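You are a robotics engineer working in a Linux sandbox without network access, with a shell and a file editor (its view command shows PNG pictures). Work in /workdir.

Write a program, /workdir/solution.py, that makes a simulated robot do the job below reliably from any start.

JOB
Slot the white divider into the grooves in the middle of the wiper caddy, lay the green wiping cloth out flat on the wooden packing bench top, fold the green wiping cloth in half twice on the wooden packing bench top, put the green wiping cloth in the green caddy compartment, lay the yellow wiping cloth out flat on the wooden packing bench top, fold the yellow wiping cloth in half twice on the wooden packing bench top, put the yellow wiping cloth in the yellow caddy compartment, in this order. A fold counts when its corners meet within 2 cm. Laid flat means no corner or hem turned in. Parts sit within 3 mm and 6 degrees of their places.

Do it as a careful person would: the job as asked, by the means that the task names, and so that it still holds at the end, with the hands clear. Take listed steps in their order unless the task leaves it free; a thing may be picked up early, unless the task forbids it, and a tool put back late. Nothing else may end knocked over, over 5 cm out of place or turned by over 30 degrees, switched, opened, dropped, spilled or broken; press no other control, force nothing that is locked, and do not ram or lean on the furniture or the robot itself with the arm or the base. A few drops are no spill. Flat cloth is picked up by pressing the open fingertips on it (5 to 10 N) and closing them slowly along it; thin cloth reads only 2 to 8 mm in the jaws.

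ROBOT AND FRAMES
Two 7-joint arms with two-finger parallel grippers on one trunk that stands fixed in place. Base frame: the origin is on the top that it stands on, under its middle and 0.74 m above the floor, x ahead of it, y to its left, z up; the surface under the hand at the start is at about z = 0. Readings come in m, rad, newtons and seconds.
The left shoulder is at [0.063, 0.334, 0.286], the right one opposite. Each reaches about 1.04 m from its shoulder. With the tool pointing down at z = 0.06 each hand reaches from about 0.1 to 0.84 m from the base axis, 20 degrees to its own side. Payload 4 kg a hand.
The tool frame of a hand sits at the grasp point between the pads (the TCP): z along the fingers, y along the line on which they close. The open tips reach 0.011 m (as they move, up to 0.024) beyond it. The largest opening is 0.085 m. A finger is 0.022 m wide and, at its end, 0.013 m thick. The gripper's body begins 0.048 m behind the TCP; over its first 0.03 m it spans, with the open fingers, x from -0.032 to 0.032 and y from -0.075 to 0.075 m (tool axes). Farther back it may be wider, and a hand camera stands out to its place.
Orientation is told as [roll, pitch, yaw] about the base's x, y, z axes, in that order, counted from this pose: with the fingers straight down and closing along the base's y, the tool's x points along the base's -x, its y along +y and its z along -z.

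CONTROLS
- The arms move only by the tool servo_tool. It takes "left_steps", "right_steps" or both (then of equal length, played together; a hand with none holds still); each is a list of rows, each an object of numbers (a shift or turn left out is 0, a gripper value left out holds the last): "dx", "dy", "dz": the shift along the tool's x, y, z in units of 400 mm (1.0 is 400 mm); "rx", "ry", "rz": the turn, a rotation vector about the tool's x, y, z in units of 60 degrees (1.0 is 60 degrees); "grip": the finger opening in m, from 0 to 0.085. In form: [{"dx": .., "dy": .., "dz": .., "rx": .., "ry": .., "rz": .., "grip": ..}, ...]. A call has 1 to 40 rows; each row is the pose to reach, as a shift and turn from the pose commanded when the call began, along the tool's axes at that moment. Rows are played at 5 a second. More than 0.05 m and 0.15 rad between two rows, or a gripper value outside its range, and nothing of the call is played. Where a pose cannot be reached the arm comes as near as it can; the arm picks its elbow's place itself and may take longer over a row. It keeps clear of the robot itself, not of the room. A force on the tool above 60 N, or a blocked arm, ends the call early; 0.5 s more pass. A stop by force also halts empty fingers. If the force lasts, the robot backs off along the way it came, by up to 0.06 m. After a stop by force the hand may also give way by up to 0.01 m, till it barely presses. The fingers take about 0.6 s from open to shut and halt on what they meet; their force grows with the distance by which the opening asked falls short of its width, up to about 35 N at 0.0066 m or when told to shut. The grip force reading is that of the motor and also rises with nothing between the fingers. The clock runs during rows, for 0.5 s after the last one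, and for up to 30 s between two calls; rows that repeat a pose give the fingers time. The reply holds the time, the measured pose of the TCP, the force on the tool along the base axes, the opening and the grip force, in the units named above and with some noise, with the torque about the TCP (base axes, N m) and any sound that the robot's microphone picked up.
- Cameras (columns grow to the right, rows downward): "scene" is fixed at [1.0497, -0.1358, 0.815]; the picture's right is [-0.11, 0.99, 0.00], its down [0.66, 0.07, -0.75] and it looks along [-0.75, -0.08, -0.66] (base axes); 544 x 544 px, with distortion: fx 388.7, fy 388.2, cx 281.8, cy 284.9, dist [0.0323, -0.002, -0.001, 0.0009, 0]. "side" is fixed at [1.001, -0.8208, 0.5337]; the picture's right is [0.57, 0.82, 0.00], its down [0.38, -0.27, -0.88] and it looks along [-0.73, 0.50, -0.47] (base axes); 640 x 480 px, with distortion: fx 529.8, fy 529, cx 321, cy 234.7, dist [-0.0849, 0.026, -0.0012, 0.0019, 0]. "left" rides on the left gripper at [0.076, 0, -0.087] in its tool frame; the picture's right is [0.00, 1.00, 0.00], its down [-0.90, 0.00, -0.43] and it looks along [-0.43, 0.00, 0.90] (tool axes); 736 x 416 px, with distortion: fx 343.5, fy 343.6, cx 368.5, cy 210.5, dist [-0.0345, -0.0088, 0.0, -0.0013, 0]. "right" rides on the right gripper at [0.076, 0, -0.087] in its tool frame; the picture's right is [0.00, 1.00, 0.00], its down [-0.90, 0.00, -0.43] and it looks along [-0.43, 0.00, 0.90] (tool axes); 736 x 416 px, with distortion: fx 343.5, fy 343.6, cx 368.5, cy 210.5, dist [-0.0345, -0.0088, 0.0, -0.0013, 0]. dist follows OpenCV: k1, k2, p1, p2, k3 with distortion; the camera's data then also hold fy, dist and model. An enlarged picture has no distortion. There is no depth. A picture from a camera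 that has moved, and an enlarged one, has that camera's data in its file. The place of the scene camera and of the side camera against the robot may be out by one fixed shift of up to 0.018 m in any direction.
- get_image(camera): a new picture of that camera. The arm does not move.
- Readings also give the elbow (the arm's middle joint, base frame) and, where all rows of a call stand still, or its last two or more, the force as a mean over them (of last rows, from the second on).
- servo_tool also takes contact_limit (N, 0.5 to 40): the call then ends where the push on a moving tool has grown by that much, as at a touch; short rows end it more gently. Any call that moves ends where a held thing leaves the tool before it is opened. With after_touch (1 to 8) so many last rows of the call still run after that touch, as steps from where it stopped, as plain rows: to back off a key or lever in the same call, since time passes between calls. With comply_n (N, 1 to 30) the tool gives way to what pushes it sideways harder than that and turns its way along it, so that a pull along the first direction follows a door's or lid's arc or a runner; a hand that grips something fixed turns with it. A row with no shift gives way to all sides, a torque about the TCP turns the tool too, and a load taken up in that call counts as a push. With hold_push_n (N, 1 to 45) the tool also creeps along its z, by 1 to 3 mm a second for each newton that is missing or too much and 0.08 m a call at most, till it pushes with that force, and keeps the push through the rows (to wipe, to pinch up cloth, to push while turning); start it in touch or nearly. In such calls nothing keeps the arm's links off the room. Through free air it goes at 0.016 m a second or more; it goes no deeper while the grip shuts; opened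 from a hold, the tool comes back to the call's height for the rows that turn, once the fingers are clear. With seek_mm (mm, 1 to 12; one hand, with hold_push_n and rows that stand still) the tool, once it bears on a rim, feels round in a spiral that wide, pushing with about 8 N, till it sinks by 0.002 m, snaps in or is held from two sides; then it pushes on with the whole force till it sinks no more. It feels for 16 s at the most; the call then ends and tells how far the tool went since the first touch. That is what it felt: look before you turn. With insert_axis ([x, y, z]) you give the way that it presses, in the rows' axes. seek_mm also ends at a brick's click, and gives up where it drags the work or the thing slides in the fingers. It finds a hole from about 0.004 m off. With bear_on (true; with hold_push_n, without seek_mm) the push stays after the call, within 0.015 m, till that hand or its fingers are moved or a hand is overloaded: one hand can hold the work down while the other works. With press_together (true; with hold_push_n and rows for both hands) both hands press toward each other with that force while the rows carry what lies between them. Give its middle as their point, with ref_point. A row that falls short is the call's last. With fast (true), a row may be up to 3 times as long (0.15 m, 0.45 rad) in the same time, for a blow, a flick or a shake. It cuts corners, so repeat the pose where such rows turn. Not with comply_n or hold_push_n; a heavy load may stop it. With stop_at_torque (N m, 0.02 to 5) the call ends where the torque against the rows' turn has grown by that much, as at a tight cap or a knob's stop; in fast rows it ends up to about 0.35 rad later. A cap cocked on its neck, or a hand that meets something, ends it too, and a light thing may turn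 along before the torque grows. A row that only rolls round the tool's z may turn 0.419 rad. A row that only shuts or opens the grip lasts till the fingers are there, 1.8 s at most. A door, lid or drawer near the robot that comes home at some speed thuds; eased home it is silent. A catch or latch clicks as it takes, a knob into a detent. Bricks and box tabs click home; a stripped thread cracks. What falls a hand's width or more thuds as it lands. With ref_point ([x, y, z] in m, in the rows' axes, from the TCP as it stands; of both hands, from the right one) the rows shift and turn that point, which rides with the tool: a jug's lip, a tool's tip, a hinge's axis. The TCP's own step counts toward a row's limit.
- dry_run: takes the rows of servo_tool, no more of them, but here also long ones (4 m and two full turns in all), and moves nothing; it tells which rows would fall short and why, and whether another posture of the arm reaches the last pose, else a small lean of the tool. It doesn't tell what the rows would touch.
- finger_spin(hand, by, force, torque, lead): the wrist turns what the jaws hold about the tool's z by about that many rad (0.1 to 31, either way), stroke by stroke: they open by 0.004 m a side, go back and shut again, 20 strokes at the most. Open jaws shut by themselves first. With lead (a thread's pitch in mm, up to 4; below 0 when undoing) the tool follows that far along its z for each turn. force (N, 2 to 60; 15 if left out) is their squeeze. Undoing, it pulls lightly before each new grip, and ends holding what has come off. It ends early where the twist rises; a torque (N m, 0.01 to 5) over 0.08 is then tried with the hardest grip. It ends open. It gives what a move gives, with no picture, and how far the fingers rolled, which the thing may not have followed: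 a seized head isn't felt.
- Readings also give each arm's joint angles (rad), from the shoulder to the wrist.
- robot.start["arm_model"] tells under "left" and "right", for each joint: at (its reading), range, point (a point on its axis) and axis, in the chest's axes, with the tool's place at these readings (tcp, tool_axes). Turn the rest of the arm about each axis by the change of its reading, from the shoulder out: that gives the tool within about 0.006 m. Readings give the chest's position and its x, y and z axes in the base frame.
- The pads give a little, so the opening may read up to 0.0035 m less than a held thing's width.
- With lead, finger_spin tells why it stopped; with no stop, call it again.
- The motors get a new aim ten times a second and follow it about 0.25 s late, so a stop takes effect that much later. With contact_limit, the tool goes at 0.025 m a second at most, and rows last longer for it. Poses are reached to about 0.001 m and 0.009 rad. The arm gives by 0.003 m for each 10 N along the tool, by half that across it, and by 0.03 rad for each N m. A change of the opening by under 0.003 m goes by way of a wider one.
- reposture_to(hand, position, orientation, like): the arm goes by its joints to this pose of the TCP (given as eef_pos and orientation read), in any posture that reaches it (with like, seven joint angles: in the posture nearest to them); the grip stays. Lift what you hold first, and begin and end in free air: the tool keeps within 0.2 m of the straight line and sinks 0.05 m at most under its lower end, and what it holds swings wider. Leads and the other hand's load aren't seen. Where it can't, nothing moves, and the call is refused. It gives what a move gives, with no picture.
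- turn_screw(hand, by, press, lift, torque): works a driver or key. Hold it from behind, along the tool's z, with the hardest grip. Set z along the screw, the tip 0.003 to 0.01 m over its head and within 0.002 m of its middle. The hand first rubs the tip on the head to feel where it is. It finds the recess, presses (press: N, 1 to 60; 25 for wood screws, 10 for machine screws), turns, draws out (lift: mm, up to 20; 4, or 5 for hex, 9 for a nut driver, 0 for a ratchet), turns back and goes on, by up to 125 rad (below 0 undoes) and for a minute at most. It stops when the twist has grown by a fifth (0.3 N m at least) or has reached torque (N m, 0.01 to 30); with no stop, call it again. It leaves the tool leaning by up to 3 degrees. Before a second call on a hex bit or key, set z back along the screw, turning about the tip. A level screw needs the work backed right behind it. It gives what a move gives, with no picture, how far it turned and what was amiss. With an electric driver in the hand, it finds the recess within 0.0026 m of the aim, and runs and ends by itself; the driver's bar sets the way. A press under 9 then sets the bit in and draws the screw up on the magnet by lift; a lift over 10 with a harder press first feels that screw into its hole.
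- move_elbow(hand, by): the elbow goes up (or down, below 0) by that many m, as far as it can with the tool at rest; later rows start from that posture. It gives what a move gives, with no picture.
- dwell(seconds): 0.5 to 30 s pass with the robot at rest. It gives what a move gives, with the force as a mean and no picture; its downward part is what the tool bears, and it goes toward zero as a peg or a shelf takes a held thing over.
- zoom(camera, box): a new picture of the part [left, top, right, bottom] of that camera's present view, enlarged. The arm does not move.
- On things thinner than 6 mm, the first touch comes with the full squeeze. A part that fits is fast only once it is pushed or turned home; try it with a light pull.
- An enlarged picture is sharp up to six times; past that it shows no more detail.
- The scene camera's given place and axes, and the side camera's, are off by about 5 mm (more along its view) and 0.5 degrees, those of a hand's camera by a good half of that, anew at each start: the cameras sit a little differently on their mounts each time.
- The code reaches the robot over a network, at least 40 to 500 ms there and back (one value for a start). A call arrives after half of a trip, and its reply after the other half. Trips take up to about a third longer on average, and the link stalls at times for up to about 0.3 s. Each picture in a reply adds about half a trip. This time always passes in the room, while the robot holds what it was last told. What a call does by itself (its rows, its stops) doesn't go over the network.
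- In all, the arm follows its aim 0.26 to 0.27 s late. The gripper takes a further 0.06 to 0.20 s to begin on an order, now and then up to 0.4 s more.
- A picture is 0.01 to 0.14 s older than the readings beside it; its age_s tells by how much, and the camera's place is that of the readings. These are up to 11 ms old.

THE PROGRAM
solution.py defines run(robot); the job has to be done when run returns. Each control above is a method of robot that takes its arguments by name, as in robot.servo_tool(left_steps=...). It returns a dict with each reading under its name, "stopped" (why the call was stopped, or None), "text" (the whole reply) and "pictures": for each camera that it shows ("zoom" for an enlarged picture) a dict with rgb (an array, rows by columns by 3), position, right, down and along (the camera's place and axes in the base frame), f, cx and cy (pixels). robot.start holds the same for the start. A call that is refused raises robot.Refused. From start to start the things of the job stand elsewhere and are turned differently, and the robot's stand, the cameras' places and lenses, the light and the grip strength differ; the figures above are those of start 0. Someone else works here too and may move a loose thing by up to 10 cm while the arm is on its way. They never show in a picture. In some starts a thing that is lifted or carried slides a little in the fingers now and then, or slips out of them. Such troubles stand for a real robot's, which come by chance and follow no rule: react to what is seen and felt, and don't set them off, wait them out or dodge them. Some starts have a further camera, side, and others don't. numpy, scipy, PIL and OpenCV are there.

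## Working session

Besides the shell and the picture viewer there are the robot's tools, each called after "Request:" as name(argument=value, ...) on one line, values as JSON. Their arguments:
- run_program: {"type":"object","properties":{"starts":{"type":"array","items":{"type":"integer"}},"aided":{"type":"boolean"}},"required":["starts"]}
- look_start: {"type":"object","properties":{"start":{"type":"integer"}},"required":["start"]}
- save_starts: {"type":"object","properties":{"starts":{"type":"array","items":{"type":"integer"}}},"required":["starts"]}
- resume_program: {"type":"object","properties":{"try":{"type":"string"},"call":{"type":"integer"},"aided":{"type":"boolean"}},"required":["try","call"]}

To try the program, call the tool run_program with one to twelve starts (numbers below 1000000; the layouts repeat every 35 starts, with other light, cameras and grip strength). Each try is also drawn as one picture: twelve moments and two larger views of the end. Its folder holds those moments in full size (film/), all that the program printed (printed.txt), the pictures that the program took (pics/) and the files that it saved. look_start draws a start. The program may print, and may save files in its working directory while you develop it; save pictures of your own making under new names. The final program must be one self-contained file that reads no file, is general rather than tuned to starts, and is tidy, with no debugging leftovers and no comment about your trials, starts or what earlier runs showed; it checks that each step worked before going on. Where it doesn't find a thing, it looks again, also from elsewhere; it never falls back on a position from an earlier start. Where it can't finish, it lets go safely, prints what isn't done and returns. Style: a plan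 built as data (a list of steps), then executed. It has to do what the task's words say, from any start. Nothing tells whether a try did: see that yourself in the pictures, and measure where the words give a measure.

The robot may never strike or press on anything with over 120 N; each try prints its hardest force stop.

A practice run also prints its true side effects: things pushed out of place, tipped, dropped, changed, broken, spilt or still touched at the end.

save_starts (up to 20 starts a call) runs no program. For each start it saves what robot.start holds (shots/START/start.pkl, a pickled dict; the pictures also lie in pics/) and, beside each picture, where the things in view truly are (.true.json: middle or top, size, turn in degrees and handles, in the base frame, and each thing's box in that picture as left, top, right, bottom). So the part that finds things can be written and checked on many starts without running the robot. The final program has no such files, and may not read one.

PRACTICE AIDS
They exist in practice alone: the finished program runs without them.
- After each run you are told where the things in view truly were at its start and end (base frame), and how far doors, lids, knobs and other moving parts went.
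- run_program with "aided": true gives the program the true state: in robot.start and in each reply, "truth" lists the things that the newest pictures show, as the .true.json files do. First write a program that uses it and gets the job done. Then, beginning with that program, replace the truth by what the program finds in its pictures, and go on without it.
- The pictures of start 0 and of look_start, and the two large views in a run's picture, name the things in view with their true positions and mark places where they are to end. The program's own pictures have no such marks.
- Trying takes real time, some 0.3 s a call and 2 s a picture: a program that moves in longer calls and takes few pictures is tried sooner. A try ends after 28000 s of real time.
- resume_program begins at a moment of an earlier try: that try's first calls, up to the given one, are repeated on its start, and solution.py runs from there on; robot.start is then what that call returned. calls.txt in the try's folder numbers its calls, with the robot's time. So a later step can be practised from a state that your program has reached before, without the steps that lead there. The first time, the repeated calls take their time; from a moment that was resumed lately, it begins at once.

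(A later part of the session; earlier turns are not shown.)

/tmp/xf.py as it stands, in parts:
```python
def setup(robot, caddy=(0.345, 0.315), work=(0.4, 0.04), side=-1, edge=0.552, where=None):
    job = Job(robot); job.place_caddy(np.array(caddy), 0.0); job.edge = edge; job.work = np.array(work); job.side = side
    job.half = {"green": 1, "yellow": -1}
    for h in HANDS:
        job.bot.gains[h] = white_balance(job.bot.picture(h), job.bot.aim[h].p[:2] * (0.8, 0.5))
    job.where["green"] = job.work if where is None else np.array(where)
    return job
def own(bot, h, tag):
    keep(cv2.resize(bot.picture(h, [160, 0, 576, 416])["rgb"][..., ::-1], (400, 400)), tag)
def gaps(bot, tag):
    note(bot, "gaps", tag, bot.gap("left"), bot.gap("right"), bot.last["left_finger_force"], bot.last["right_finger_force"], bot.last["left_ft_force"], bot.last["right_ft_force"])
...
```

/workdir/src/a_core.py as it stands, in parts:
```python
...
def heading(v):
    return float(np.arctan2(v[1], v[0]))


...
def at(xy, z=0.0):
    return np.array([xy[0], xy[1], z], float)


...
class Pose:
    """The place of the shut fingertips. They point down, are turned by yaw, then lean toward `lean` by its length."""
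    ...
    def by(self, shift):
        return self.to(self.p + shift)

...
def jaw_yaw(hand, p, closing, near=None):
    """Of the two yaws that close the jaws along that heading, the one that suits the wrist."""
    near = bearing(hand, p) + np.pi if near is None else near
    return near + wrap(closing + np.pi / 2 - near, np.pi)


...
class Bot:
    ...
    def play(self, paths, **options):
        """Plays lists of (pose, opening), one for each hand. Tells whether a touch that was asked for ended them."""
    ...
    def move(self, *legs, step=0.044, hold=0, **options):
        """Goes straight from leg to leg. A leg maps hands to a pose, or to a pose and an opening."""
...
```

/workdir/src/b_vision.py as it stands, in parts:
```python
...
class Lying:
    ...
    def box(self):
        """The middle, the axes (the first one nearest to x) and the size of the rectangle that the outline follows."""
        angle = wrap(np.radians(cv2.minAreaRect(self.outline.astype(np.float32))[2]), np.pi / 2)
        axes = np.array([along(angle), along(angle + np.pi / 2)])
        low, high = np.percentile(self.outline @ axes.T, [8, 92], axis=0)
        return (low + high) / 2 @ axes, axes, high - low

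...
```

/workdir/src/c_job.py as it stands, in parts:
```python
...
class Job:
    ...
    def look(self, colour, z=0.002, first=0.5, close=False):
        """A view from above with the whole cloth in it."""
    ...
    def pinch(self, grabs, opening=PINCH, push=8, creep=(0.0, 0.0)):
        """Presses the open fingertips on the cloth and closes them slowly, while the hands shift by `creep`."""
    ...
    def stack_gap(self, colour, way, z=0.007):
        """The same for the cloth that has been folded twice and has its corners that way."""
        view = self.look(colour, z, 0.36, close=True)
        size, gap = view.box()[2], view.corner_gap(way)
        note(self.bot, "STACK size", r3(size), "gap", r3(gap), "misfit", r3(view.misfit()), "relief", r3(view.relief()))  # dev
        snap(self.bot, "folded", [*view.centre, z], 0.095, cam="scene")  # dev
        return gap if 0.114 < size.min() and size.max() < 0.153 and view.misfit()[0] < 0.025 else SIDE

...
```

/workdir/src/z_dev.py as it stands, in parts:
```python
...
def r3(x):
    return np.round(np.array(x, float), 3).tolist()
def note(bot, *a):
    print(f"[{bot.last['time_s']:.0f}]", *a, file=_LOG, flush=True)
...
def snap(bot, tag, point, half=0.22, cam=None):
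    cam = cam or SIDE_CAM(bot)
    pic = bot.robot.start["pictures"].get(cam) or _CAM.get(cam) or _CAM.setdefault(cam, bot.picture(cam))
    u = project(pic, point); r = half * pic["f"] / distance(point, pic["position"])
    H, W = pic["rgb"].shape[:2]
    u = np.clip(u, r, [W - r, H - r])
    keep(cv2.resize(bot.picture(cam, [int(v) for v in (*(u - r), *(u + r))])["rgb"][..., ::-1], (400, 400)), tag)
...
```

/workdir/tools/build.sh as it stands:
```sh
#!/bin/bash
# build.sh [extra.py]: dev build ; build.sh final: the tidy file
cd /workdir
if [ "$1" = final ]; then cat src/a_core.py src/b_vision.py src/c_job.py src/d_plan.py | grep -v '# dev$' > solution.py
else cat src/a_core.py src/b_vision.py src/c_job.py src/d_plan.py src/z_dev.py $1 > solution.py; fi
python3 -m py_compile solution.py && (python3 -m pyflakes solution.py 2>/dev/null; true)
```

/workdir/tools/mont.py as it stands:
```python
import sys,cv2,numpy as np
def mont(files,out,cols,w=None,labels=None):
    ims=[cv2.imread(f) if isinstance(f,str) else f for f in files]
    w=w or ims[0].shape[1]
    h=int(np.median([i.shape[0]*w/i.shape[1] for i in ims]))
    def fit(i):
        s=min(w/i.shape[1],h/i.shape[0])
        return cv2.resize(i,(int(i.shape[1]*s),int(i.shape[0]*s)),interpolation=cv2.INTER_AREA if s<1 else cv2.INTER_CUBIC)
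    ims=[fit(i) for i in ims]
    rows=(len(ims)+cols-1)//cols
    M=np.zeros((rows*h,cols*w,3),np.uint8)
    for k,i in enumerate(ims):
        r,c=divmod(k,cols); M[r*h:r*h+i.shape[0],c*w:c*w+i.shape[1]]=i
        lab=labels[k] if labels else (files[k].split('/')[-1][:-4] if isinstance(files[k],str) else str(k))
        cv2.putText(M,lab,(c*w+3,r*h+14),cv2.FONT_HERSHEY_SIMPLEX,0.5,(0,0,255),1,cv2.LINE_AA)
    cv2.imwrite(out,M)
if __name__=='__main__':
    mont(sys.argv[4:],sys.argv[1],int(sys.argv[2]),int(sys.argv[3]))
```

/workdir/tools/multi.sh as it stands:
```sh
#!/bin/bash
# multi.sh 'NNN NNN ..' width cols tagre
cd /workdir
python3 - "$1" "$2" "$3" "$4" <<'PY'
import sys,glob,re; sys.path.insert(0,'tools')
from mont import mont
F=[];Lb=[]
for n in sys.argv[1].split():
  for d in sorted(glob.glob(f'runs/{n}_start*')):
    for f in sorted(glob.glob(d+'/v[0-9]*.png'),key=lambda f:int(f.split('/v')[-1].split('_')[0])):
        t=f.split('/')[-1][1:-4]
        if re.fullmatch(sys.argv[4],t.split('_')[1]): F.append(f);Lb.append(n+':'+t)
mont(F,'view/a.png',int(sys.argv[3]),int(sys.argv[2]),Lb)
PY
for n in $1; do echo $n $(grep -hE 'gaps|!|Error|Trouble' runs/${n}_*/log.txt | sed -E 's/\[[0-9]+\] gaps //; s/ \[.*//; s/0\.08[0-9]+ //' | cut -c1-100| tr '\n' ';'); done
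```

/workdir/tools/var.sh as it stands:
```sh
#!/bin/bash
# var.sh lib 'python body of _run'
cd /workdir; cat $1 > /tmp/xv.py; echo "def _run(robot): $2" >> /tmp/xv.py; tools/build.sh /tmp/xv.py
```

```bash
cd /workdir; cat runs/083_start8/log.txt; ls runs/083_start8; tools/multi.sh '083' 400 4 'ends|fine|folded|clasp'
```

```text
[134] look 1 g area 0.504 at [0.45, 0.043] flaws [0.8, 1.8, 2.1, 2.3] hems [2.2] box [0.138, 0.274] misfit [0.004, 0.006] relief 0.08
[150] closed [(-0.04, 8.6)]
[151] pinch [('l', [0.443, 0.044, 0.002], [-0.0, 0.0], 0.006)]
[151] ENDS 0.078 8 [0.107, 0.11] shrink 0.057 gap 0.006 11.7
[160] laid [(0.0053, 32.9)]
[167] look 3 g area 0.238 at [0.451, 0.027] flaws [3.7, 4.5, 4.7, 6.2] hems [] box [0.132, 0.137] misfit [0.006, 0.007] relief 0.39
[167] STACK size [0.132, 0.137] gap 0.023 misfit [0.006, 0.007] relief 0.39
[178] pinch [('l', [0.434, 0.025, 0.003], [0.08, 0.001], 0.0067)]
[181] clasped 0.0037 32.5
[193] look 7 g area 0.240 at [0.462, 0.041] flaws [2.2, 3.4, 4.5, 5.0] hems [8.7] box [0.133, 0.14] misfit [0.01, 0.011] relief 0.27
[193] STACK size [0.133, 0.14] gap 0.039 misfit [0.01, 0.011] relief 0.274
Traceback (most recent call last):
  File "solution.py", line 1282, in run
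    _run(robot)
    ~~~~^^^^^^^
  File "solution.py", line 1627, in _run
    def _run(robot): job = start(robot); job.fold_again("green"); job.stow("green")
                                         ~~~~~~~~~~~~~~^^^^^^^^^
  File "solution.py", line 1167, in fold_again
    raise Trouble("the corners do not meet")
<run_path>.Trouble: the corners do not meet

calls.txt
film
film.png
log.txt
pics
printed.txt
solution.py
v01_g.png
v02_ends.png
v03_g.png
v04_fine.png
v05_folded.png
v06_clasp.png
v07_g.png
v08_fine.png
v09_folded.png
w01.pkl
w03.pkl
w07.pkl
083 raise Trouble("the corners do not meet");<run_path>.Trouble: the corners do not meet;
```

View /workdir/view/a.png

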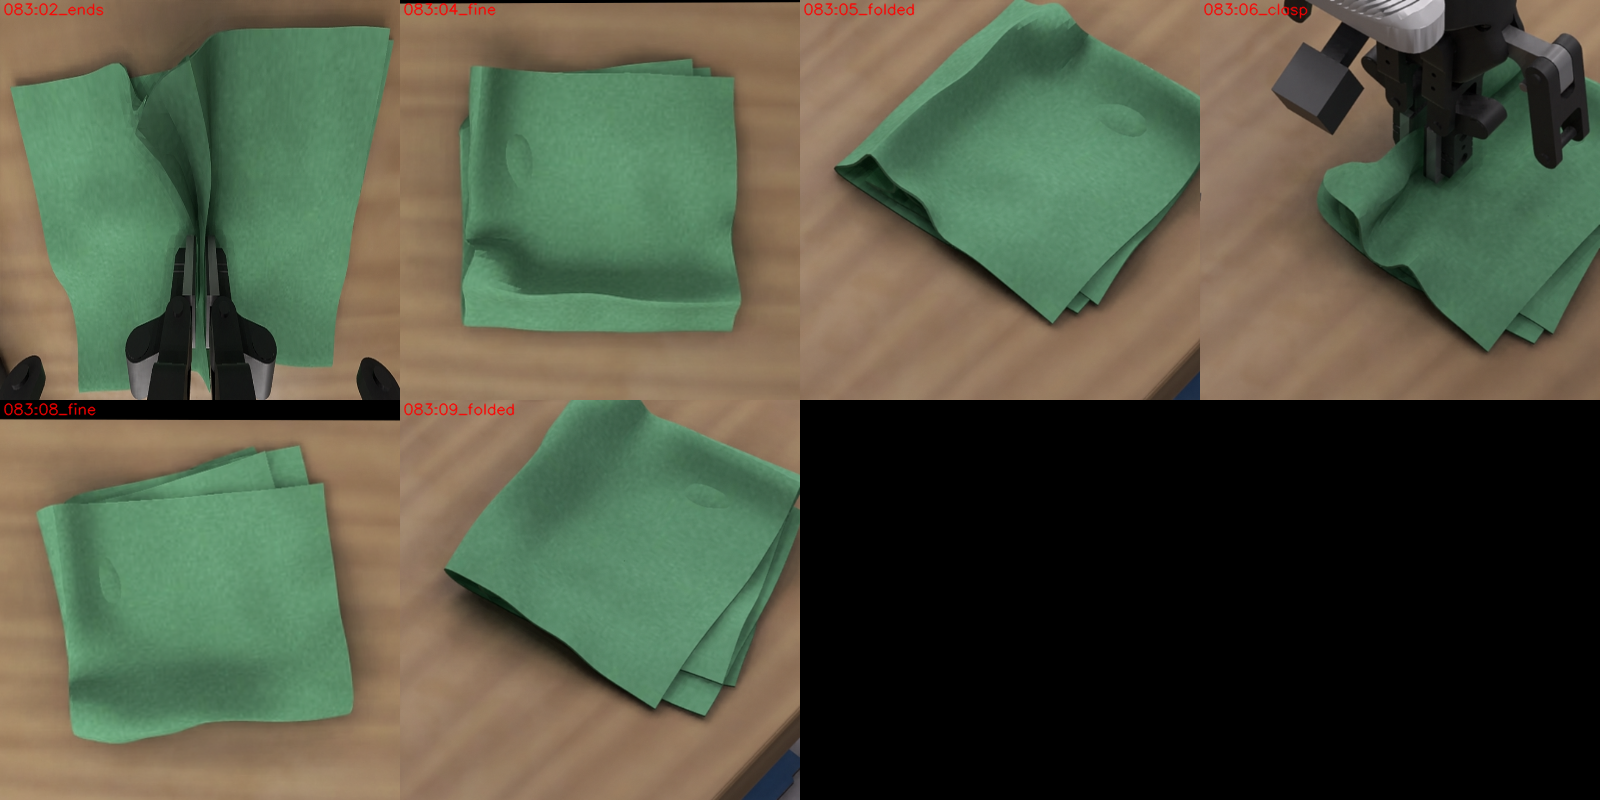

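```bash
cd /workdir; for d in runs/0[4-8]*; do echo "$(basename $d) $(stat -c %y $d/film.png | cut -c12-16) $(grep '^def _run' $d/solution.py | tail -1 | cut -c17-190)"; done
```

```text
040_start8 00:00  second(robot, opening=0.06, push=6, rows=10)
041_start8 00:00  
042_start8 00:00  go(robot)
043_start10 00:00 
043_start7 00:00 
043_start8 00:00 
043_start9 00:00 
044_start8 00:00  Job.smooth_out = smooth_watch; rounds(setup(robot), 3)
045_start10 00:00 
045_start14 00:00 
045_start7 00:00 
045_start9 00:00 
046_start10 00:00 
046_start2 00:00 
046_start7 00:00 
046_start9 00:00 
047_start1 00:00 
048_start8 00:00  job = setup(robot); job.lay_flat("green"); job.fold_once("green"); two(job)
049_start8 00:00  job = setup(robot, where=(0.45, 0.04)); job.look("green", 0.0034, 0.36); two(job)
050_start8 00:00  job = setup(robot, where=(0.45, 0.04)); job.look("green", 0.0034, 0.36); sfold(job)
051_start8 00:00  one(start(robot))
052_start8 00:00  one(start(robot), opening=0.05, push=3)
053_start8 00:00  one(start(robot), opening=0.066, push=3, du=0.015, lean=0.8)
054_start8 00:00  one_flat(start(robot), push=6, du=-0.01)
055_start8 00:00  one_flat(start(robot), opening=0.08, push=5)
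056_start8 00:00  job = start(robot); one_flat(job, opening=0.06, push=8, du=-0.005); stow2(job)
057_start8 00:00  job = start(robot); one_flat(job, opening=0.07, push=7, du=-0.01); stow2(job, du=0.025)
058_start8 00:00  job = start(robot); one(job, opening=0.07, push=6, du=-0.01); true_up(job, along(0), along(np.pi / 2), 0.12); job.stow("green")
059_start8 00:00  job = start2(robot); relay(job); relay(job); sideview(job, job.view.centre, along(0.7))
060_start8 00:00  job = start(robot); one2(job, side=0.05)
061_start8 00:00  job = start(robot); one2(job, twist=0.3)
062_start8 00:00  job = start(robot); one2(job, du=0.004)
063_start8 00:00  job = start(robot); one2(job, du=-0.022, dv=0.003)
064_start8 00:00  job = start(robot); one2(job, du=-0.032, dv=0.003)
065_start8 00:00  job = start(robot); one2(job, du=-0.016, dv=0.003, side=0.04)
066_start8 00:00  job = start2(robot); relay2(job, bite=0.036, opening=0.05)
067_start8 00:00  job = start2(robot); relay2(job, shake=True)
068_start8 00:00  job = start2(robot); relay2(job, flip=-1)
069_start8 00:00  job = start(robot); handover(job)
070_start8 00:00  job = start(robot); one2(job, skew=0.15, du=-0.012, dv=0.002)
071_start8 00:00  job = start(robot); one2(job, skew=0.3, du=-0.012, dv=0.002)
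072_start8 00:00  job = start(robot); modes(job, [(0.07, 12, 0.005, 0), (0.07, 12, 0.005, 0.06), (0.07, 12, 0.005, -0.06), (0.08, 12, 0.005, 0)])
073_start8 00:00  job = start(robot); modes(job, [(0.07, 6, 0.0025, 0), (0.07, 6, 0.0025, 0.06), (0.07, 6, 0.0025, -0.06), (0.08, 6, 0.0025, 0)])
074_start8 00:00  job = start(robot); one2(job, push=12, skew=0.0, du=-0.008, dv=0.002)
075_start8 00:00  job = start(robot); one2(job, push=12, opening=0.06, skew=0.0, du=0.0, dv=0.002)
076_start8 00:00  job = start(robot); one2(job, push=4, skew=0.15, du=-0.01, dv=0.002)
077_start8 00:00  job = start2(robot); relay2(job, flip=1); relay2(job, flip=-1)
078_start8 00:00  job = start(robot); one2(job, push=4, skew=0.08, du=-0.01, dv=0.002); relay2(job, flip=1)
079_start8 00:00  job = start(robot); job.fold_again("green"); job.stow("green")
080_start8 00:00  job = start(robot); level_test(job)
081_start8 00:00  job = start(robot); modes2(job, [(0.07, 8)] * 3)
082_start8 00:00  job = start(robot); modes2(job, [(0.078, 8)] * 3)
083_start8 00:00  job = start(robot); job.fold_again("green"); job.stow("green")
```

```bash
cd /workdir; ls runs/050_start8 runs/049_start8 runs/069_start8| tr '\n' ' '; tools/multi.sh '050 049' 330 6 '.'; cat runs/050_start8/log.txt | cut -c1-200; sed -n 150,330p /tmp/xf.py
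```

```text
runs/049_start8: calls.txt film film.png log.txt pics printed.txt solution.py v01_g.png v02_far.png v03_low.png v04_hang.png v05_turned.png v06_turned.png v07_laid.png v08_g.png v09_fine.png v10_folded.png v11_edge.png w01.pkl w08.pkl  runs/050_start8: calls.txt film film.png log.txt pics printed.txt solution.py v01_g.png v02_clasp.png v03_hang.png v04_drawn.png v05_end.png v06_apex.png v07_placed.png v08_open.png v09_g.png v10_fine.png v11_folded.png w01.pkl w09.pkl  runs/069_start8: calls.txt film film.png log.txt pics printed.txt solution.py v01_g.png v02_hang.png v03_hang.png v04_clamp.png v05_free.png v06_hang.png v07_laid.png v08_g.png v09_fine.png v10_folded.png w01.pkl w08.pkl 050 clasp 0.0068 12.2 0.0;hang 0.0061 9.2 0.1;placed 0.0047 32.7 0.0;open 0.0704 0.1 0.0;
049 shut 0.0042 0.0062 32.9 6.2;low 0.0042 0.0055 33.5 5.8;hang 0.0042 0.0055 33.5 5.4;turned 0.0042 0.0055 32.6 5.6;laid 0.0042 0.0064 33.0 6.0;
[134] look 1 g area 0.504 at [0.45, 0.043] flaws [0.8, 1.8, 2.1, 2.3] hems [2.2] box [0.138, 0.274] misfit [0.004, 0.006] relief 0.08
[146] pinch [('l', [0.45, -0.053, 0.002], [-0.001, 0.05], 0.0068)]
[146] gaps clasp 0.0068 0.0849 12.2 0.0 [-0.4, -2.3, 7.1] [0.1, 0.0, 0.0]
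[151] gaps hang 0.0061 0.0849 9.2 0.1 [0.0, 0.5, 0.1] [0.3, 0.2, 0.2]
[159] free end [0.535, 0.052] 0.118 0.138 0.002
[162] gaps placed 0.0047 0.0849 32.7 0.0 [-0.9, -0.6, 0.8] [0.1, 0.9, 0.3]
[164] gaps open 0.0704 0.0849 0.1 0.0 [0.0, 0.1, -0.3] [0.0, -0.1, 0.6]
[170] look 9 g area 0.264 at [0.462, 0.046] flaws [1.4, 3.2, 3.8, 7.1] hems [6.8] box [0.143, 0.14] misfit [0.008, 0.008] relief 0.48
    goal = job.caddy + job.half[colour] * job.axes[0] * (CADDY[0] / 4 + 0.002)
    held = job.held(hand); start = held[hand].p[:2]; goal = goal + du * job.axes[0]
    job.carry(held, (*start, 0.02), (*start, 0.06), (*(goal - 0.125 * way), 0.085, turn), step=0.025)
    path = ((-0.07, 0.07), (-0.02, 0.05), (0.015, 0.028), (0.028, 0.012))
    job.carry(held, *((*(goal + way * s), z, turn) for s, z in path), step=0.02, hold=1)
    gaps(bot, "in"); snap(bot, "in", [*goal, 0.02], 0.1, cam="scene")
    bot.play({hand: [(bot.aim[hand].by(at(way * (gap - 0.012) / 3)), gap) for gap in (0.02, 0.028, 0.036, 0.044, 0.044)]})
    bot.move(*({hand: bot.aim[hand].by(at(way * s, z))} for s, z in ((0.002, 0.012), (0.015, 0.035), (0.015, 0.13))), step=0.025)
    job.where[colour] = goal
    job.look(colour, 0.011, 0.36)
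    snap(bot, "stowed", [*goal, 0.02], 0.1, cam="scene")
def true_up(job, h, f, phi, shift=0.0, hand="left", push=3, opening=0.06, inset=0.016, z=0.007, colour="green"):
    """h: way to the hems, f: way to the first fold"""
    bot = job.bot
    centre, axes, size = job.view.box()
    h = max((*axes, *-axes), key=lambda a: a @ h); f = max((*axes, *-axes), key=lambda a: a @ f)
    lh, lf = np.abs(axes @ h) @ size, np.abs(axes @ f) @ size
    spot = centre + f * (lf / 2 - inset) + h * (lh / 2 - opening / 2 - 0.025)
    pivot = centre - h * lh / 2; angle = phi * np.sign(cross(h, f))
    g = Pose(at(spot, z), jaw_yaw(hand, spot, heading(h), bot.aim[hand].yaw))
    mark({hand: g})
    job.approach({hand: g}, opening)
    bot.play({hand: [(bot.aim[hand].by(-0.004 * UP), opening)] * 6}, hold_push_n=push)
    a = bot.aim[hand]; note(bot, "gaps pressed", r3(a.p[2] + shortfall(opening)), bot.last[hand + "_ft_force"][2])
    b = Pose(at(pivot + shift * h) + turned(angle) @ (a.p - at(pivot)), a.yaw + angle)
    bot.play({hand: [(a.mix(b, s), opening) for s in (*np.linspace(0, 1, 6)[1:], 1)]}, hold_push_n=push)
    snap(bot, "drag", [*centre, 0.02], 0.1, cam="scene")
    bot.rise(0.1, hand)
    job.look(colour, 0.007, 0.36)
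def relay(job, bite=0.052, opening=0.066, colour="green", dv=0.0, low=0.014, shake=False):
    bot = job.bot
    centre, (u, v), size = job.view.box()
    spot = centre - u * (size[0] / 2 - bite + opening / 2) + dv * v
    grab = Pose(at(spot, 0.003), jaw_yaw("left", spot, heading(u), np.pi), TILT * u)
    job.pinch({"left": grab}, opening, creep=u * (opening - 0.01) / 2); gaps(bot, "clasp")
    snap(bot, "clasp", [*spot + 0.03 * u, 0.01], 0.09, cam="side")
    held = job.held("left"); start = held["left"].p[:2]; turn = -heading(u); y = job.work[1]
    job.carry(held, (*start, 0.02), (*(start + 0.03 * u), 0.075), (*(start + 0.06 * u), 0.13), (job.edge + 0.043, y, 0.13, turn), hold=2)
    if shake: job.shake("left")
    gaps(bot, "hang"); snap(bot, "hang", [job.edge + 0.043, y, 0.08], 0.1, cam="scene")
    job.draw_in(job.held("left"), 0.095, 0.03, low)
    gaps(bot, "laid"); snap(bot, "laid", [job.edge - 0.09, y, 0.02], 0.09, cam="side")
    way = -along(0)
    bot.play({"left": [(bot.aim["left"].by(at(way * (gap - 0.012) / 3)), gap) for gap in (0.02, 0.028, 0.036, 0.044, 0.044)]})
    bot.move(*({"left": bot.aim["left"].by(at(way * s, z))} for s, z in ((0.002, 0.012), (0.015, 0.035), (0.015, 0.13))), step=0.025)
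    job.where[colour] = np.array([job.edge - 0.1, y])
    job.look(colour, 0.007, 0.36)
def start2(robot):
    job = setup(robot, where=(0.45, 0.04)); job.look("green", 0.007, 0.36); return job
def one2(job, opening=0.07, push=6, du=-0.01, dv=0.0, side=0.0, twist=0.0, twist_end=None, hand="left", colour="green", low=0.012, roll=0.0, skew=0.0):
    bot = job.bot
    centre, (u, v), size = job.view.box()
    job.pinch({hand: job.pinch_pose(hand, centre + du * u + dv * v, along(heading(v) - skew), np.pi)}, opening, push); gaps(bot, "shut")
    reclose(bot, hand, 0.0095)
    held = job.held(hand); middle = held[hand].p[:2]; turn = -np.pi / 2 - heading(u) + skew
    job.carry(held, (*middle, 0.125), (*middle, 0.14, turn), step=0.025)
    y = job.work[1]; yaw = bot.aim[hand].yaw; length = (SIDE - opening) / 2
    twist_end = twist if twist_end is None else twist_end
    bot.move({hand: Pose((job.edge + 0.043, y - side, 0.14), yaw + twist, (0, roll))}, step=0.04, hold=2)
    gaps(bot, "hang"); snap(bot, "hang", [job.edge + 0.043, y - side, 0.08], 0.1, cam="scene")
    path = ((-0.043, 0.92 * length), (0.33 * length, 0.54 * length), (0.8 * length, low + 0.016), (length + 0.035, low))
    S = lambda back: min((back + 0.043) / (length + 0.043), 1)
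    bot.move(*({hand: Pose((job.edge - back, y - side * (1 - S(back)), z), yaw + twist + (twist_end - twist) * S(back), (0, roll * (1 - S(back))))} for back, z in path), step=0.027, hold=1)
    gaps(bot, "laid"); snap(bot, "laid", [job.edge - 0.09, y, 0.02], 0.09, cam="scene")
    job.drop(-along(0), hand)
    job.where[colour] = np.array([job.edge - 0.1, y])
    job.look(colour, 0.007, 0.36)
def relay2(job, bite=0.052, opening=0.066, colour="green", dv=0.0, low=0.014, shake=False, flip=False, lean=0.0, side=0.0):
    bot = job.bot
    centre, (u, v), size = job.view.box()
    spot = centre - u * (size[0] / 2 - bite + opening / 2) + dv * v
    grab = Pose(at(spot, 0.003), jaw_yaw("left", spot, heading(u), np.pi - 0.9 * (flip or 1)), TILT * u)
    job.pinch({"left": grab}, opening, creep=u * (opening - 0.01) / 2); gaps(bot, "clasp"); reclose(bot, "left")
    held = job.held("left"); start = held["left"].p[:2]; turn = -heading(u); y = job.work[1]
    if flip: turn += flip * np.pi
    job.carry(held, (*start, 0.02), (*(start + 0.03 * u), 0.075), (*(start + 0.06 * u), 0.135), (job.edge + 0.02, y - side, 0.135, turn), (job.edge + 0.043, y - side, 0.135, turn), hold=2)
    if shake: job.shake("left")
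    gaps(bot, "hang"); snap(bot, "hang", [job.edge + 0.043, y, 0.08], 0.1, cam="side")
    length = 0.14 - bite; yaw = bot.aim["left"].yaw
    path = ((-0.043, 0.92 * length, 0), (0.33 * length, 0.54 * length, 0.6), (0.8 * length, low + 0.016, 1), (length + 0.035, low, 1))
    bot.move(*({"left": Pose((job.edge - back, y - side * (1 - s), z), yaw, (lean * s, 0))} for back, z, s in path), step=0.027, hold=1)
    gaps(bot, "laid"); snap(bot, "laid", [job.edge - 0.09, y, 0.02], 0.09, cam="side")
    way = -along(0)
    bot.play({"left": [(bot.aim["left"].by(at(way * (gap - 0.012) / 3)), gap) for gap in (0.02, 0.028, 0.036, 0.044, 0.044)]})
    bot.move(*({"left": bot.aim["left"].by(at(way * s, z))} for s, z in ((0.002, 0.012), (0.015, 0.035), (0.015, 0.13))), step=0.025)
    job.where[colour] = np.array([job.edge - 0.1, y])
    job.look(colour, 0.007, 0.36)
def handover(job, opening=0.07, push=6, du=-0.01, dv=0.0, first="left", colour="green", below=0.045, deep=0.048, together=0.0, low=0.014):
    bot = job.bot
    second = "right" if first == "left" else "left"; sense = 1 if first == "left" else -1
    centre, (u, v), size = job.view.box()
    job.pinch({first: job.pinch_pose(first, centre + du * u + dv * v, v, np.pi)}, opening, push); gaps(bot, "shut")
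    reclose(bot, first, 0.0095)
    held = job.held(first); middle = held[first].p[:2]
    d = along(sense * (np.pi / 2 - 0.3)); turn = heading(d) - heading(u)
    top = np.array([0.5, 0.03 * sense, 0.27])
    job.carry(held, (*middle, 0.125), step=0.025)
    clamp = Pose(top + at(-d * (0.068 - deep), -below), heading(d) + np.pi, d * 1.45)
    one = Pose(top, held[first].yaw + turn)
    bot.move({first: one, second: (clamp.by(-0.11 * clamp.R[:, 2]), WIDE)}, hold=2)
    gaps(bot, "hang"); own(bot, second, "hang"); snap(bot, "hang", top - (0, 0, 0.05), 0.12, cam="scene")
    bot.move({second: clamp}, step=0.025)
    bot.move(*({second: (clamp, g)} for g in (0.06, 0.04, 0.02, 0, 0)), hold=2)
    gaps(bot, "clamp"); snap(bot, "clamp", top - (0, 0, 0.05), 0.12, cam="scene")
    if together:
        def swung(pose, a):
            R = Rot.from_rotvec([-d[1] * a, d[0] * a, 0]).as_matrix()
            return Pose(clamp.p + R @ (pose.p - clamp.p), pose.yaw, pose.lean - d * a)
        bot.move(*({first: swung(one, a), second: swung(clamp, a)} for a in np.linspace(0, together, 8)[1:]))
    bot.grip(0.045, first)
    a = bot.aim[first]
    bot.move({first: a.by(-0.06 * a.R[:, 2])})
    snap(bot, "free", top - (0, 0, 0.05), 0.12, cam="scene")
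    y = job.work[1]
    bot.move({first: job.parked(first)})
    yaw = sense * np.pi / 2 + np.pi
    bot.move({second: Pose(clamp.p, clamp.yaw)}, {second: Pose((job.edge + 0.043, y, 0.14), yaw)}, hold=2)
    gaps(bot, "hang"); snap(bot, "hang", [job.edge + 0.043, y, 0.08], 0.1, cam="scene")
    job.draw_in(job.held(second), 0.137 - deep + 0.005, 0.03, low)
    gaps(bot, "laid"); snap(bot, "laid", [job.edge - 0.09, y, 0.02], 0.09, cam="scene")
    way = -along(0)
    bot.play({second: [(bot.aim[second].by(at(way * (gap - 0.012) / 3)), gap) for gap in (0.02, 0.028, 0.036, 0.044, 0.044)]})
    bot.move(*({second: bot.aim[second].by(at(way * s, z))} for s, z in ((0.002, 0.012), (0.015, 0.035), (0.015, 0.13))), step=0.025)
    job.where[colour] = np.array([job.edge - 0.1, y])
    job.look(colour, 0.007, 0.36)
    snap(bot, "folded", [*job.view.centre, 0.0], 0.09, cam="scene")
def pinch_slow(job, grabs, opening, push, per=0.005):
    bot = job.bot
    job.approach(grabs, opening)
    bot.play({h: [(bot.aim[h].by(-0.004 * UP), opening)] * 6 for h in grabs}, hold_push_n=push)
    f0 = bot.last["left_ft_force"][2]
    stages = np.r_[np.linspace(0, 1, round(opening / per) + 1)[1:], 1]
    bot.play({h: [(bot.aim[h], opening * (1 - s)) for s in stages] for h in grabs}, hold_push_n=push)
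    f1 = bot.last["left_ft_force"][2]
    bot.move({h: (bot.aim[h], 0) for h in grabs}, hold=1)
    return f0, f1
def modes(job, trials):
    bot = job.bot
    for k, (opening, push, per, dv) in enumerate(trials):
        centre, (u, v), size = job.view.box()
        f = pinch_slow(job, {"left": job.pinch_pose("left", centre - 0.012 * u + dv * v, along(heading(v) - 0.15), np.pi)}, opening, push, per)
        g0, n0, z = bot.gap("left"), bot.last["left_finger_force"], bot.aim["left"].p[2]
        if n0 < 22: bot.move({"left": (bot.aim["left"], g0 + 0.003)}, {"left": (bot.aim["left"], 0)}, hold=1)
        note(bot, "gaps", (opening, push, per, dv), f, round(z, 4), g0, n0, "->", bot.gap("left"), bot.last["left_finger_force"])
        own(bot, "left", "pinch")
        job.spread(job.held("left"), v, [(gap, 0) for gap in np.linspace(0, min(opening + 0.006, WIDE), 11)])
        job.look("green", 0.0034, 0.36)
def reclose(bot, hand, limit=None):
    for _ in range(2):
        if bot.last[hand + "_finger_force"] > 20: break
        bot.move({hand: (bot.aim[hand], bot.gap(hand) + 0.003)}, {hand: (bot.aim[hand], 0)}, hold=1)
        gaps(bot, "reclosed")
def level_test(job):
    bot = job.bot
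    centre, (u, v), size = job.view.box()
    c = along(heading(v) - 0.09)
    g = job.pinch_pose("left", centre - 0.01 * u, c, np.pi)
    def rep(tag):
        a = bot.aim["left"]; m = np.array(bot.last["left_moment"]); f = np.array(bot.last["left_ft_force"])
        note(bot, "gaps", tag, "lean", np.round([a.lean @ c, cross(c, a.lean)], 4).tolist(), "z", round(a.p[2] + shortfall(bot.gap("left")), 4), "f", r3([f[:2] @ c, f[2]]), "m", r3(cross(c, m[:2])), bot.gap("left"))
    job.approach({"left": g}, 0.07); rep("above")
    bot.move({"left": bot.aim["left"]}, hold=3); rep("above")
    bot.play({"left": [(bot.aim["left"].by(-0.004 * UP), 0.07)] * 6}, hold_push_n=5); rep("press")
    for t in (0, 0.01, 0.02, 0, -0.01, -0.02, 0):
        a = bot.aim["left"]
        bot.play({"left": [(Pose(a.p, g.yaw, c * t), 0.07)] * 5}, hold_push_n=5); rep(t)
    for gap in (0.06, 0.05, 0.04, 0.03, 0.02, 0.01, 0):
        a = bot.aim["left"]
        bot.play({"left": [(a, gap + 0.005), (a, gap), (a, gap)]}, hold_push_n=5); rep(gap)
    own(bot, "left", "pinch")
def modes2(job, trials):
    bot = job.bot; size = job.view.box()[2]
    for opening, push in trials:
        centre, (u, v), _ = job.view.box()
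        closing = along(heading(v) - SKEW)
        job.pinch({"left": job.pinch_pose("left", centre - 0.01 * u + 0.0035 * v, closing, np.pi)}, opening, push)
        ends = strip_ends(bot.picture("left"), "green", bot.aim["left"].p[:2], v)
        note(bot, "ENDS", opening, push, r3(ends), "shrink", r3(size[1] - sum(ends)), "gap", bot.gap("left"), bot.last["left_finger_force"])
        if bot.last["left_finger_force"] < 20:
            bot.move({"left": (bot.aim["left"], max(bot.gap("left") - 0.002, 0.0032))}, {"left": (bot.aim["left"], 0)}, hold=1); gaps(bot, "firm")
        own(bot, "left", "pinch")
```

View /workdir/view/a.png

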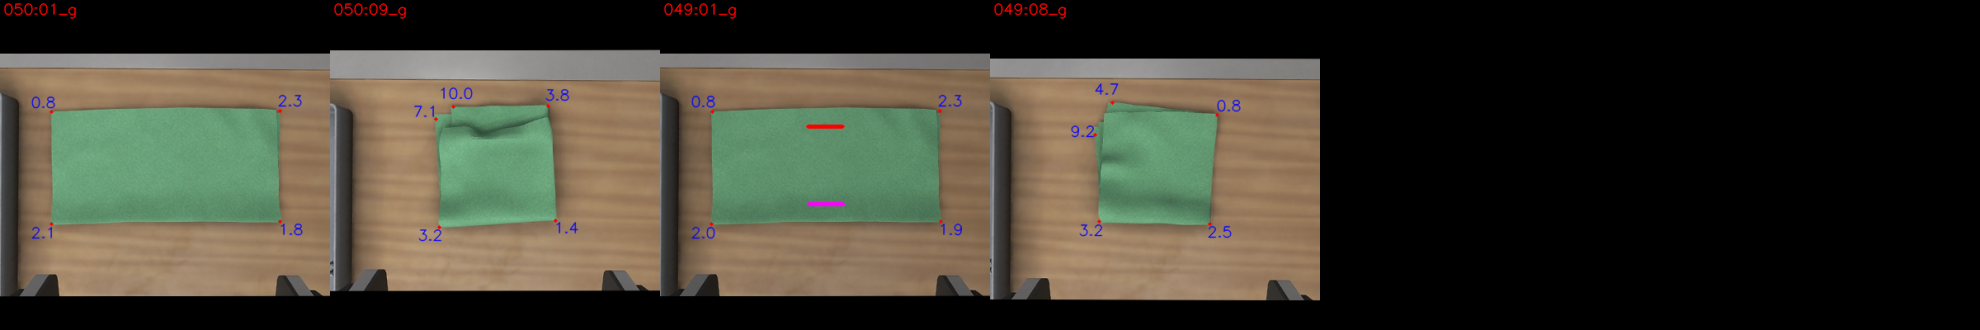

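```bash
cd /workdir; cat tools/multi.sh; tools/multi.sh '050' 380 5 'clasp|hang|drawn|end|apex|placed|open|fine|folded'
```

```text
#!/bin/bash
# multi.sh 'NNN NNN ..' width cols tagre
cd /workdir
python3 - "$1" "$2" "$3" "$4" <<'PY'
import sys,glob,re; sys.path.insert(0,'tools')
from mont import mont
F=[];Lb=[]
for n in sys.argv[1].split():
  for d in sorted(glob.glob(f'runs/{n}_start*')):
    for f in sorted(glob.glob(d+'/v[0-9]*.png'),key=lambda f:int(f.split('/v')[-1].split('_')[0])):
        t=f.split('/')[-1][1:-4]
        if re.fullmatch(sys.argv[4],t.split('_')[1]): F.append(f);Lb.append(n+':'+t)
mont(F,'view/a.png',int(sys.argv[3]),int(sys.argv[2]),Lb)
PY
for n in $1; do echo $n $(grep -hE 'gaps|!|Error|Trouble' runs/${n}_*/log.txt | sed -E 's/\[[0-9]+\] gaps //; s/ \[.*//; s/0\.08[0-9]+ //' | cut -c1-100| tr '\n' ';'); done
050 clasp 0.0068 12.2 0.0;hang 0.0061 9.2 0.1;placed 0.0047 32.7 0.0;open 0.0704 0.1 0.0;
```

View /workdir/view/a.png

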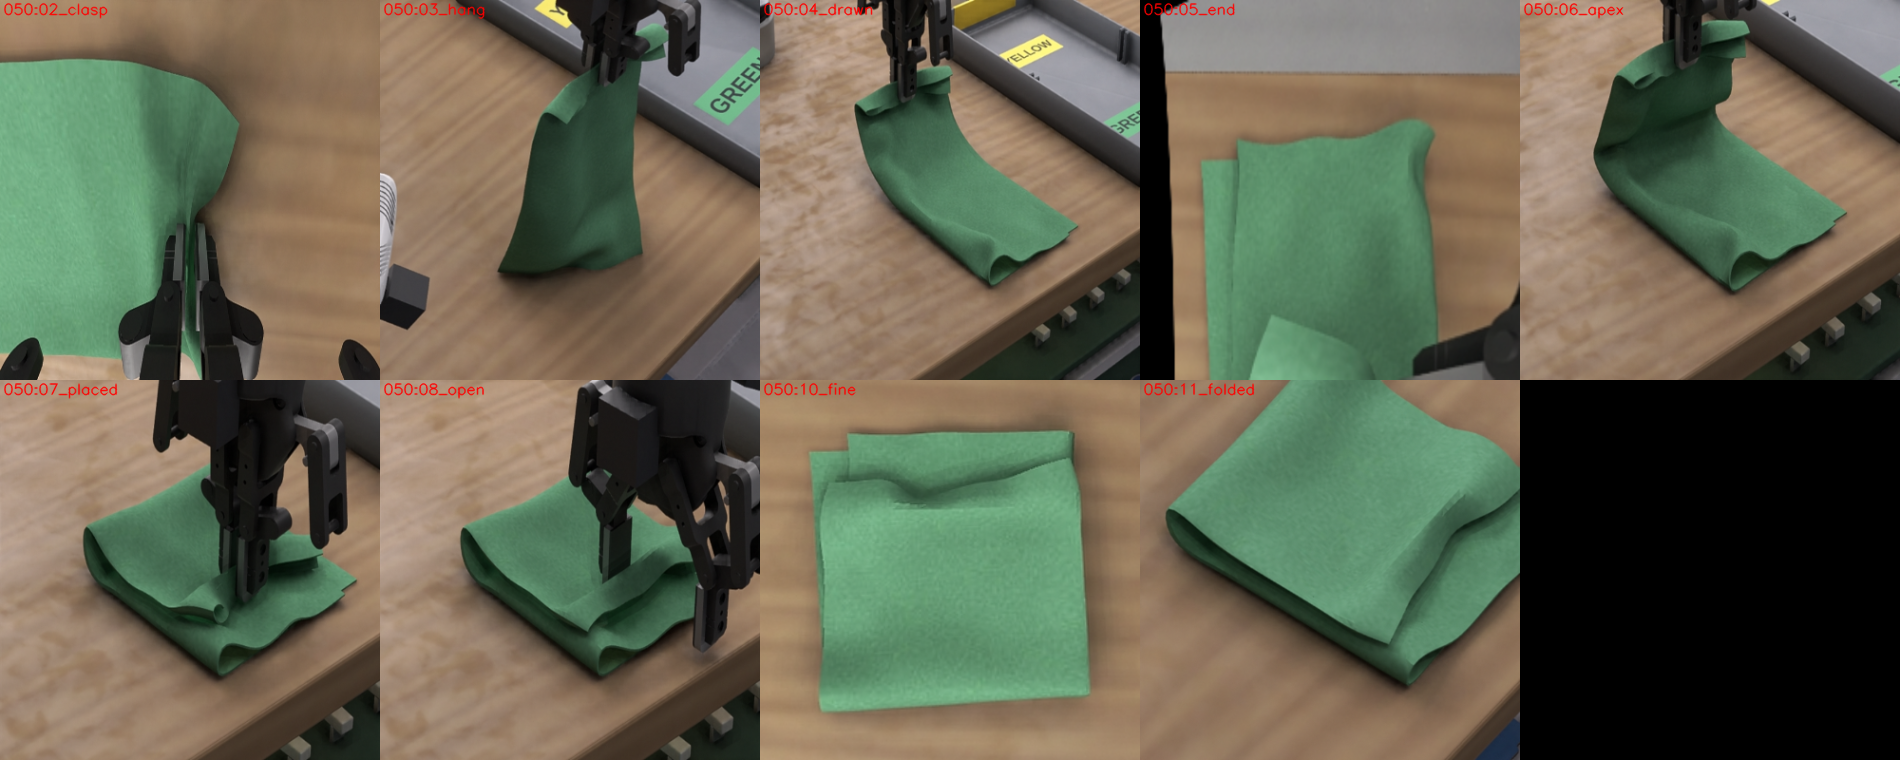

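```bash
cd /workdir
sed -n 1,24p /tmp/xf.py > /tmp/xg.py; cat >> /tmp/xg.py <<'E'
def start(robot):
    job = setup(robot, where=(0.45, 0.04)); job.look("green", 0.0034, 0.36); return job
def clasp(job, rim, inward, bite, opening, tilt, turn=0, hand="left", push=8):
    spot = rim + inward * (bite - opening / 2)
    grab = Pose(at(spot, 0.002), jaw_yaw(hand, spot, heading(inward), np.pi - turn / 2), tilt * inward)
    job.pinch({hand: grab}, opening, push, creep=inward * (opening - 0.01) / 2)
    gaps(job.bot, "clasp")
def fold_over(job, bite=0.038, opening=0.052, tilt=0.05, over=0.0, lean=0.0, low=0.012, colour="green", shots=True):
    bot = job.bot
    centre, (u, v), size = job.view.box()
    way = job.side * v; r = size[1] / 2 - bite
    clasp(job, centre - way * size[1] / 2, way, bite, opening, tilt)
    note(bot, "held at", r3((bot.aim["left"].p[:2] - centre) @ way + size[1] / 2))
    if shots: own(bot, "left", "clasp")
    yaw = bot.aim["left"].yaw
    def go(*path, **k): bot.move(*({"left": Pose(at(centre + way * s, z), yaw, -way * l)} for s, z, l in path), **k)
    go((-r, 0.015, 0), (-0.75 * r, 0.05, 0), (-0.35 * r, 0.085, 0), (0.1 * r, 0.095, 0.3 * lean), step=0.02)
    if shots: snap(bot, "apex", [*centre, 0.04], 0.13, cam="scene")
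    go((0.55 * r, 0.065, 0.7 * lean), (0.9 * r + over, low + 0.018, lean), (r + over, low, lean), step=0.02, hold=1)
    gaps(bot, "placed"); snap(bot, "placed", [*(centre + way * 0.07), 0.02], 0.1, cam="scene")
    p = bot.aim["left"]
    bot.play({"left": [(p.by(at(way * (gap - 0.006) / 2)), gap) for gap in (0.014, 0.022, 0.03, 0.03)]})
    if shots: snap(bot, "open", [*(centre + way * 0.07), 0.02], 0.1, cam="scene")
    p = bot.aim["left"]
    bot.move(*({"left": p.by(at(way * s, z))} for s, z in ((0.012, 0.006), (0.035, 0.016), (0.04, 0.12))), step=0.02)
    job.where[colour] = centre + way * 0.07
    note(bot, "static end", r3(centre + way * size[1] / 2), r3(heading(u)))
    return job.stack_gap(colour, way)
E
tools/var.sh /tmp/xg.py 'job = start(robot); fold_over(job)'
```

```text
(no output)
```

Request:
resume_program(try="048_start8", call=56)

```text
start 8: the program ran to its end; ended at 159 s after 20 calls; force stops 0; side effects: none; picture: runs/084_start8/film.png
truly, at the start (base frame, m): white divider middle [0.415, 0.525, 0.018], turned 48.0 degrees; green wiping cloth middle [0.404, -0.317, 0.016]; wooden packing bench top top [0.17, 0.175, 0.0], turned -90.0 degrees; green caddy compartment top [0.44, 0.315, 0.004], turned 90.0 degrees; yellow wiping cloth middle [0.132, -0.185, 0.021]; yellow caddy compartment top [0.25, 0.315, 0.004], turned 90.0 degrees; wiper caddy middle [0.345, 0.315, 0.02], turned 90.0 degrees
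truly, at the end (base frame, m): white divider middle [0.415, 0.525, 0.018], turned 48.0 degrees; green wiping cloth middle [0.452, -0.038, 0.006]; wooden packing bench top top [0.17, 0.175, 0.0], turned -90.0 degrees; green caddy compartment top [0.447, 0.258, 0.004], turned 81.0 degrees; yellow wiping cloth middle [0.132, -0.185, 0.021]; yellow caddy compartment top [0.26, 0.288, 0.004], turned 81.0 degrees; wiper caddy middle [0.354, 0.273, 0.02], turned 81.0 degrees
```

```bash
cd /workdir; cut -c1-200 runs/084_start8/log.txt; tools/multi.sh '084' 420 3 'clasp|apex|placed|open|fine|folded' >/dev/null
```

```text
[134] look 1 g area 0.504 at [0.45, 0.043] flaws [0.8, 1.8, 2.1, 2.3] hems [2.2] box [0.138, 0.274] misfit [0.004, 0.006] relief 0.08
[144] pinch [('l', [0.45, 0.148, 0.002], [0.001, -0.05], 0.0028)]
[144] gaps clasp 0.0028 0.0849 33.0 0.0 [-0.3, 3.5, 8.9] [0.1, 0.0, 0.0]
[144] held at 0.032
[150] gaps placed 0.0025 0.0849 32.1 0.0 [-0.2, 0.7, 1.3] [-0.8, 0.5, -0.2]
[154] static end [0.451, -0.094] 0.012
[158] look 6 g area 0.253 at [0.451, -0.041] flaws [2.1, 2.8, 3.6, 7.6] hems [7.3] box [0.138, 0.144] misfit [0.016, 0.022] relief 0.56
[158] STACK size [0.138, 0.144] gap 0.033 misfit [0.016, 0.022] relief 0.556
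```

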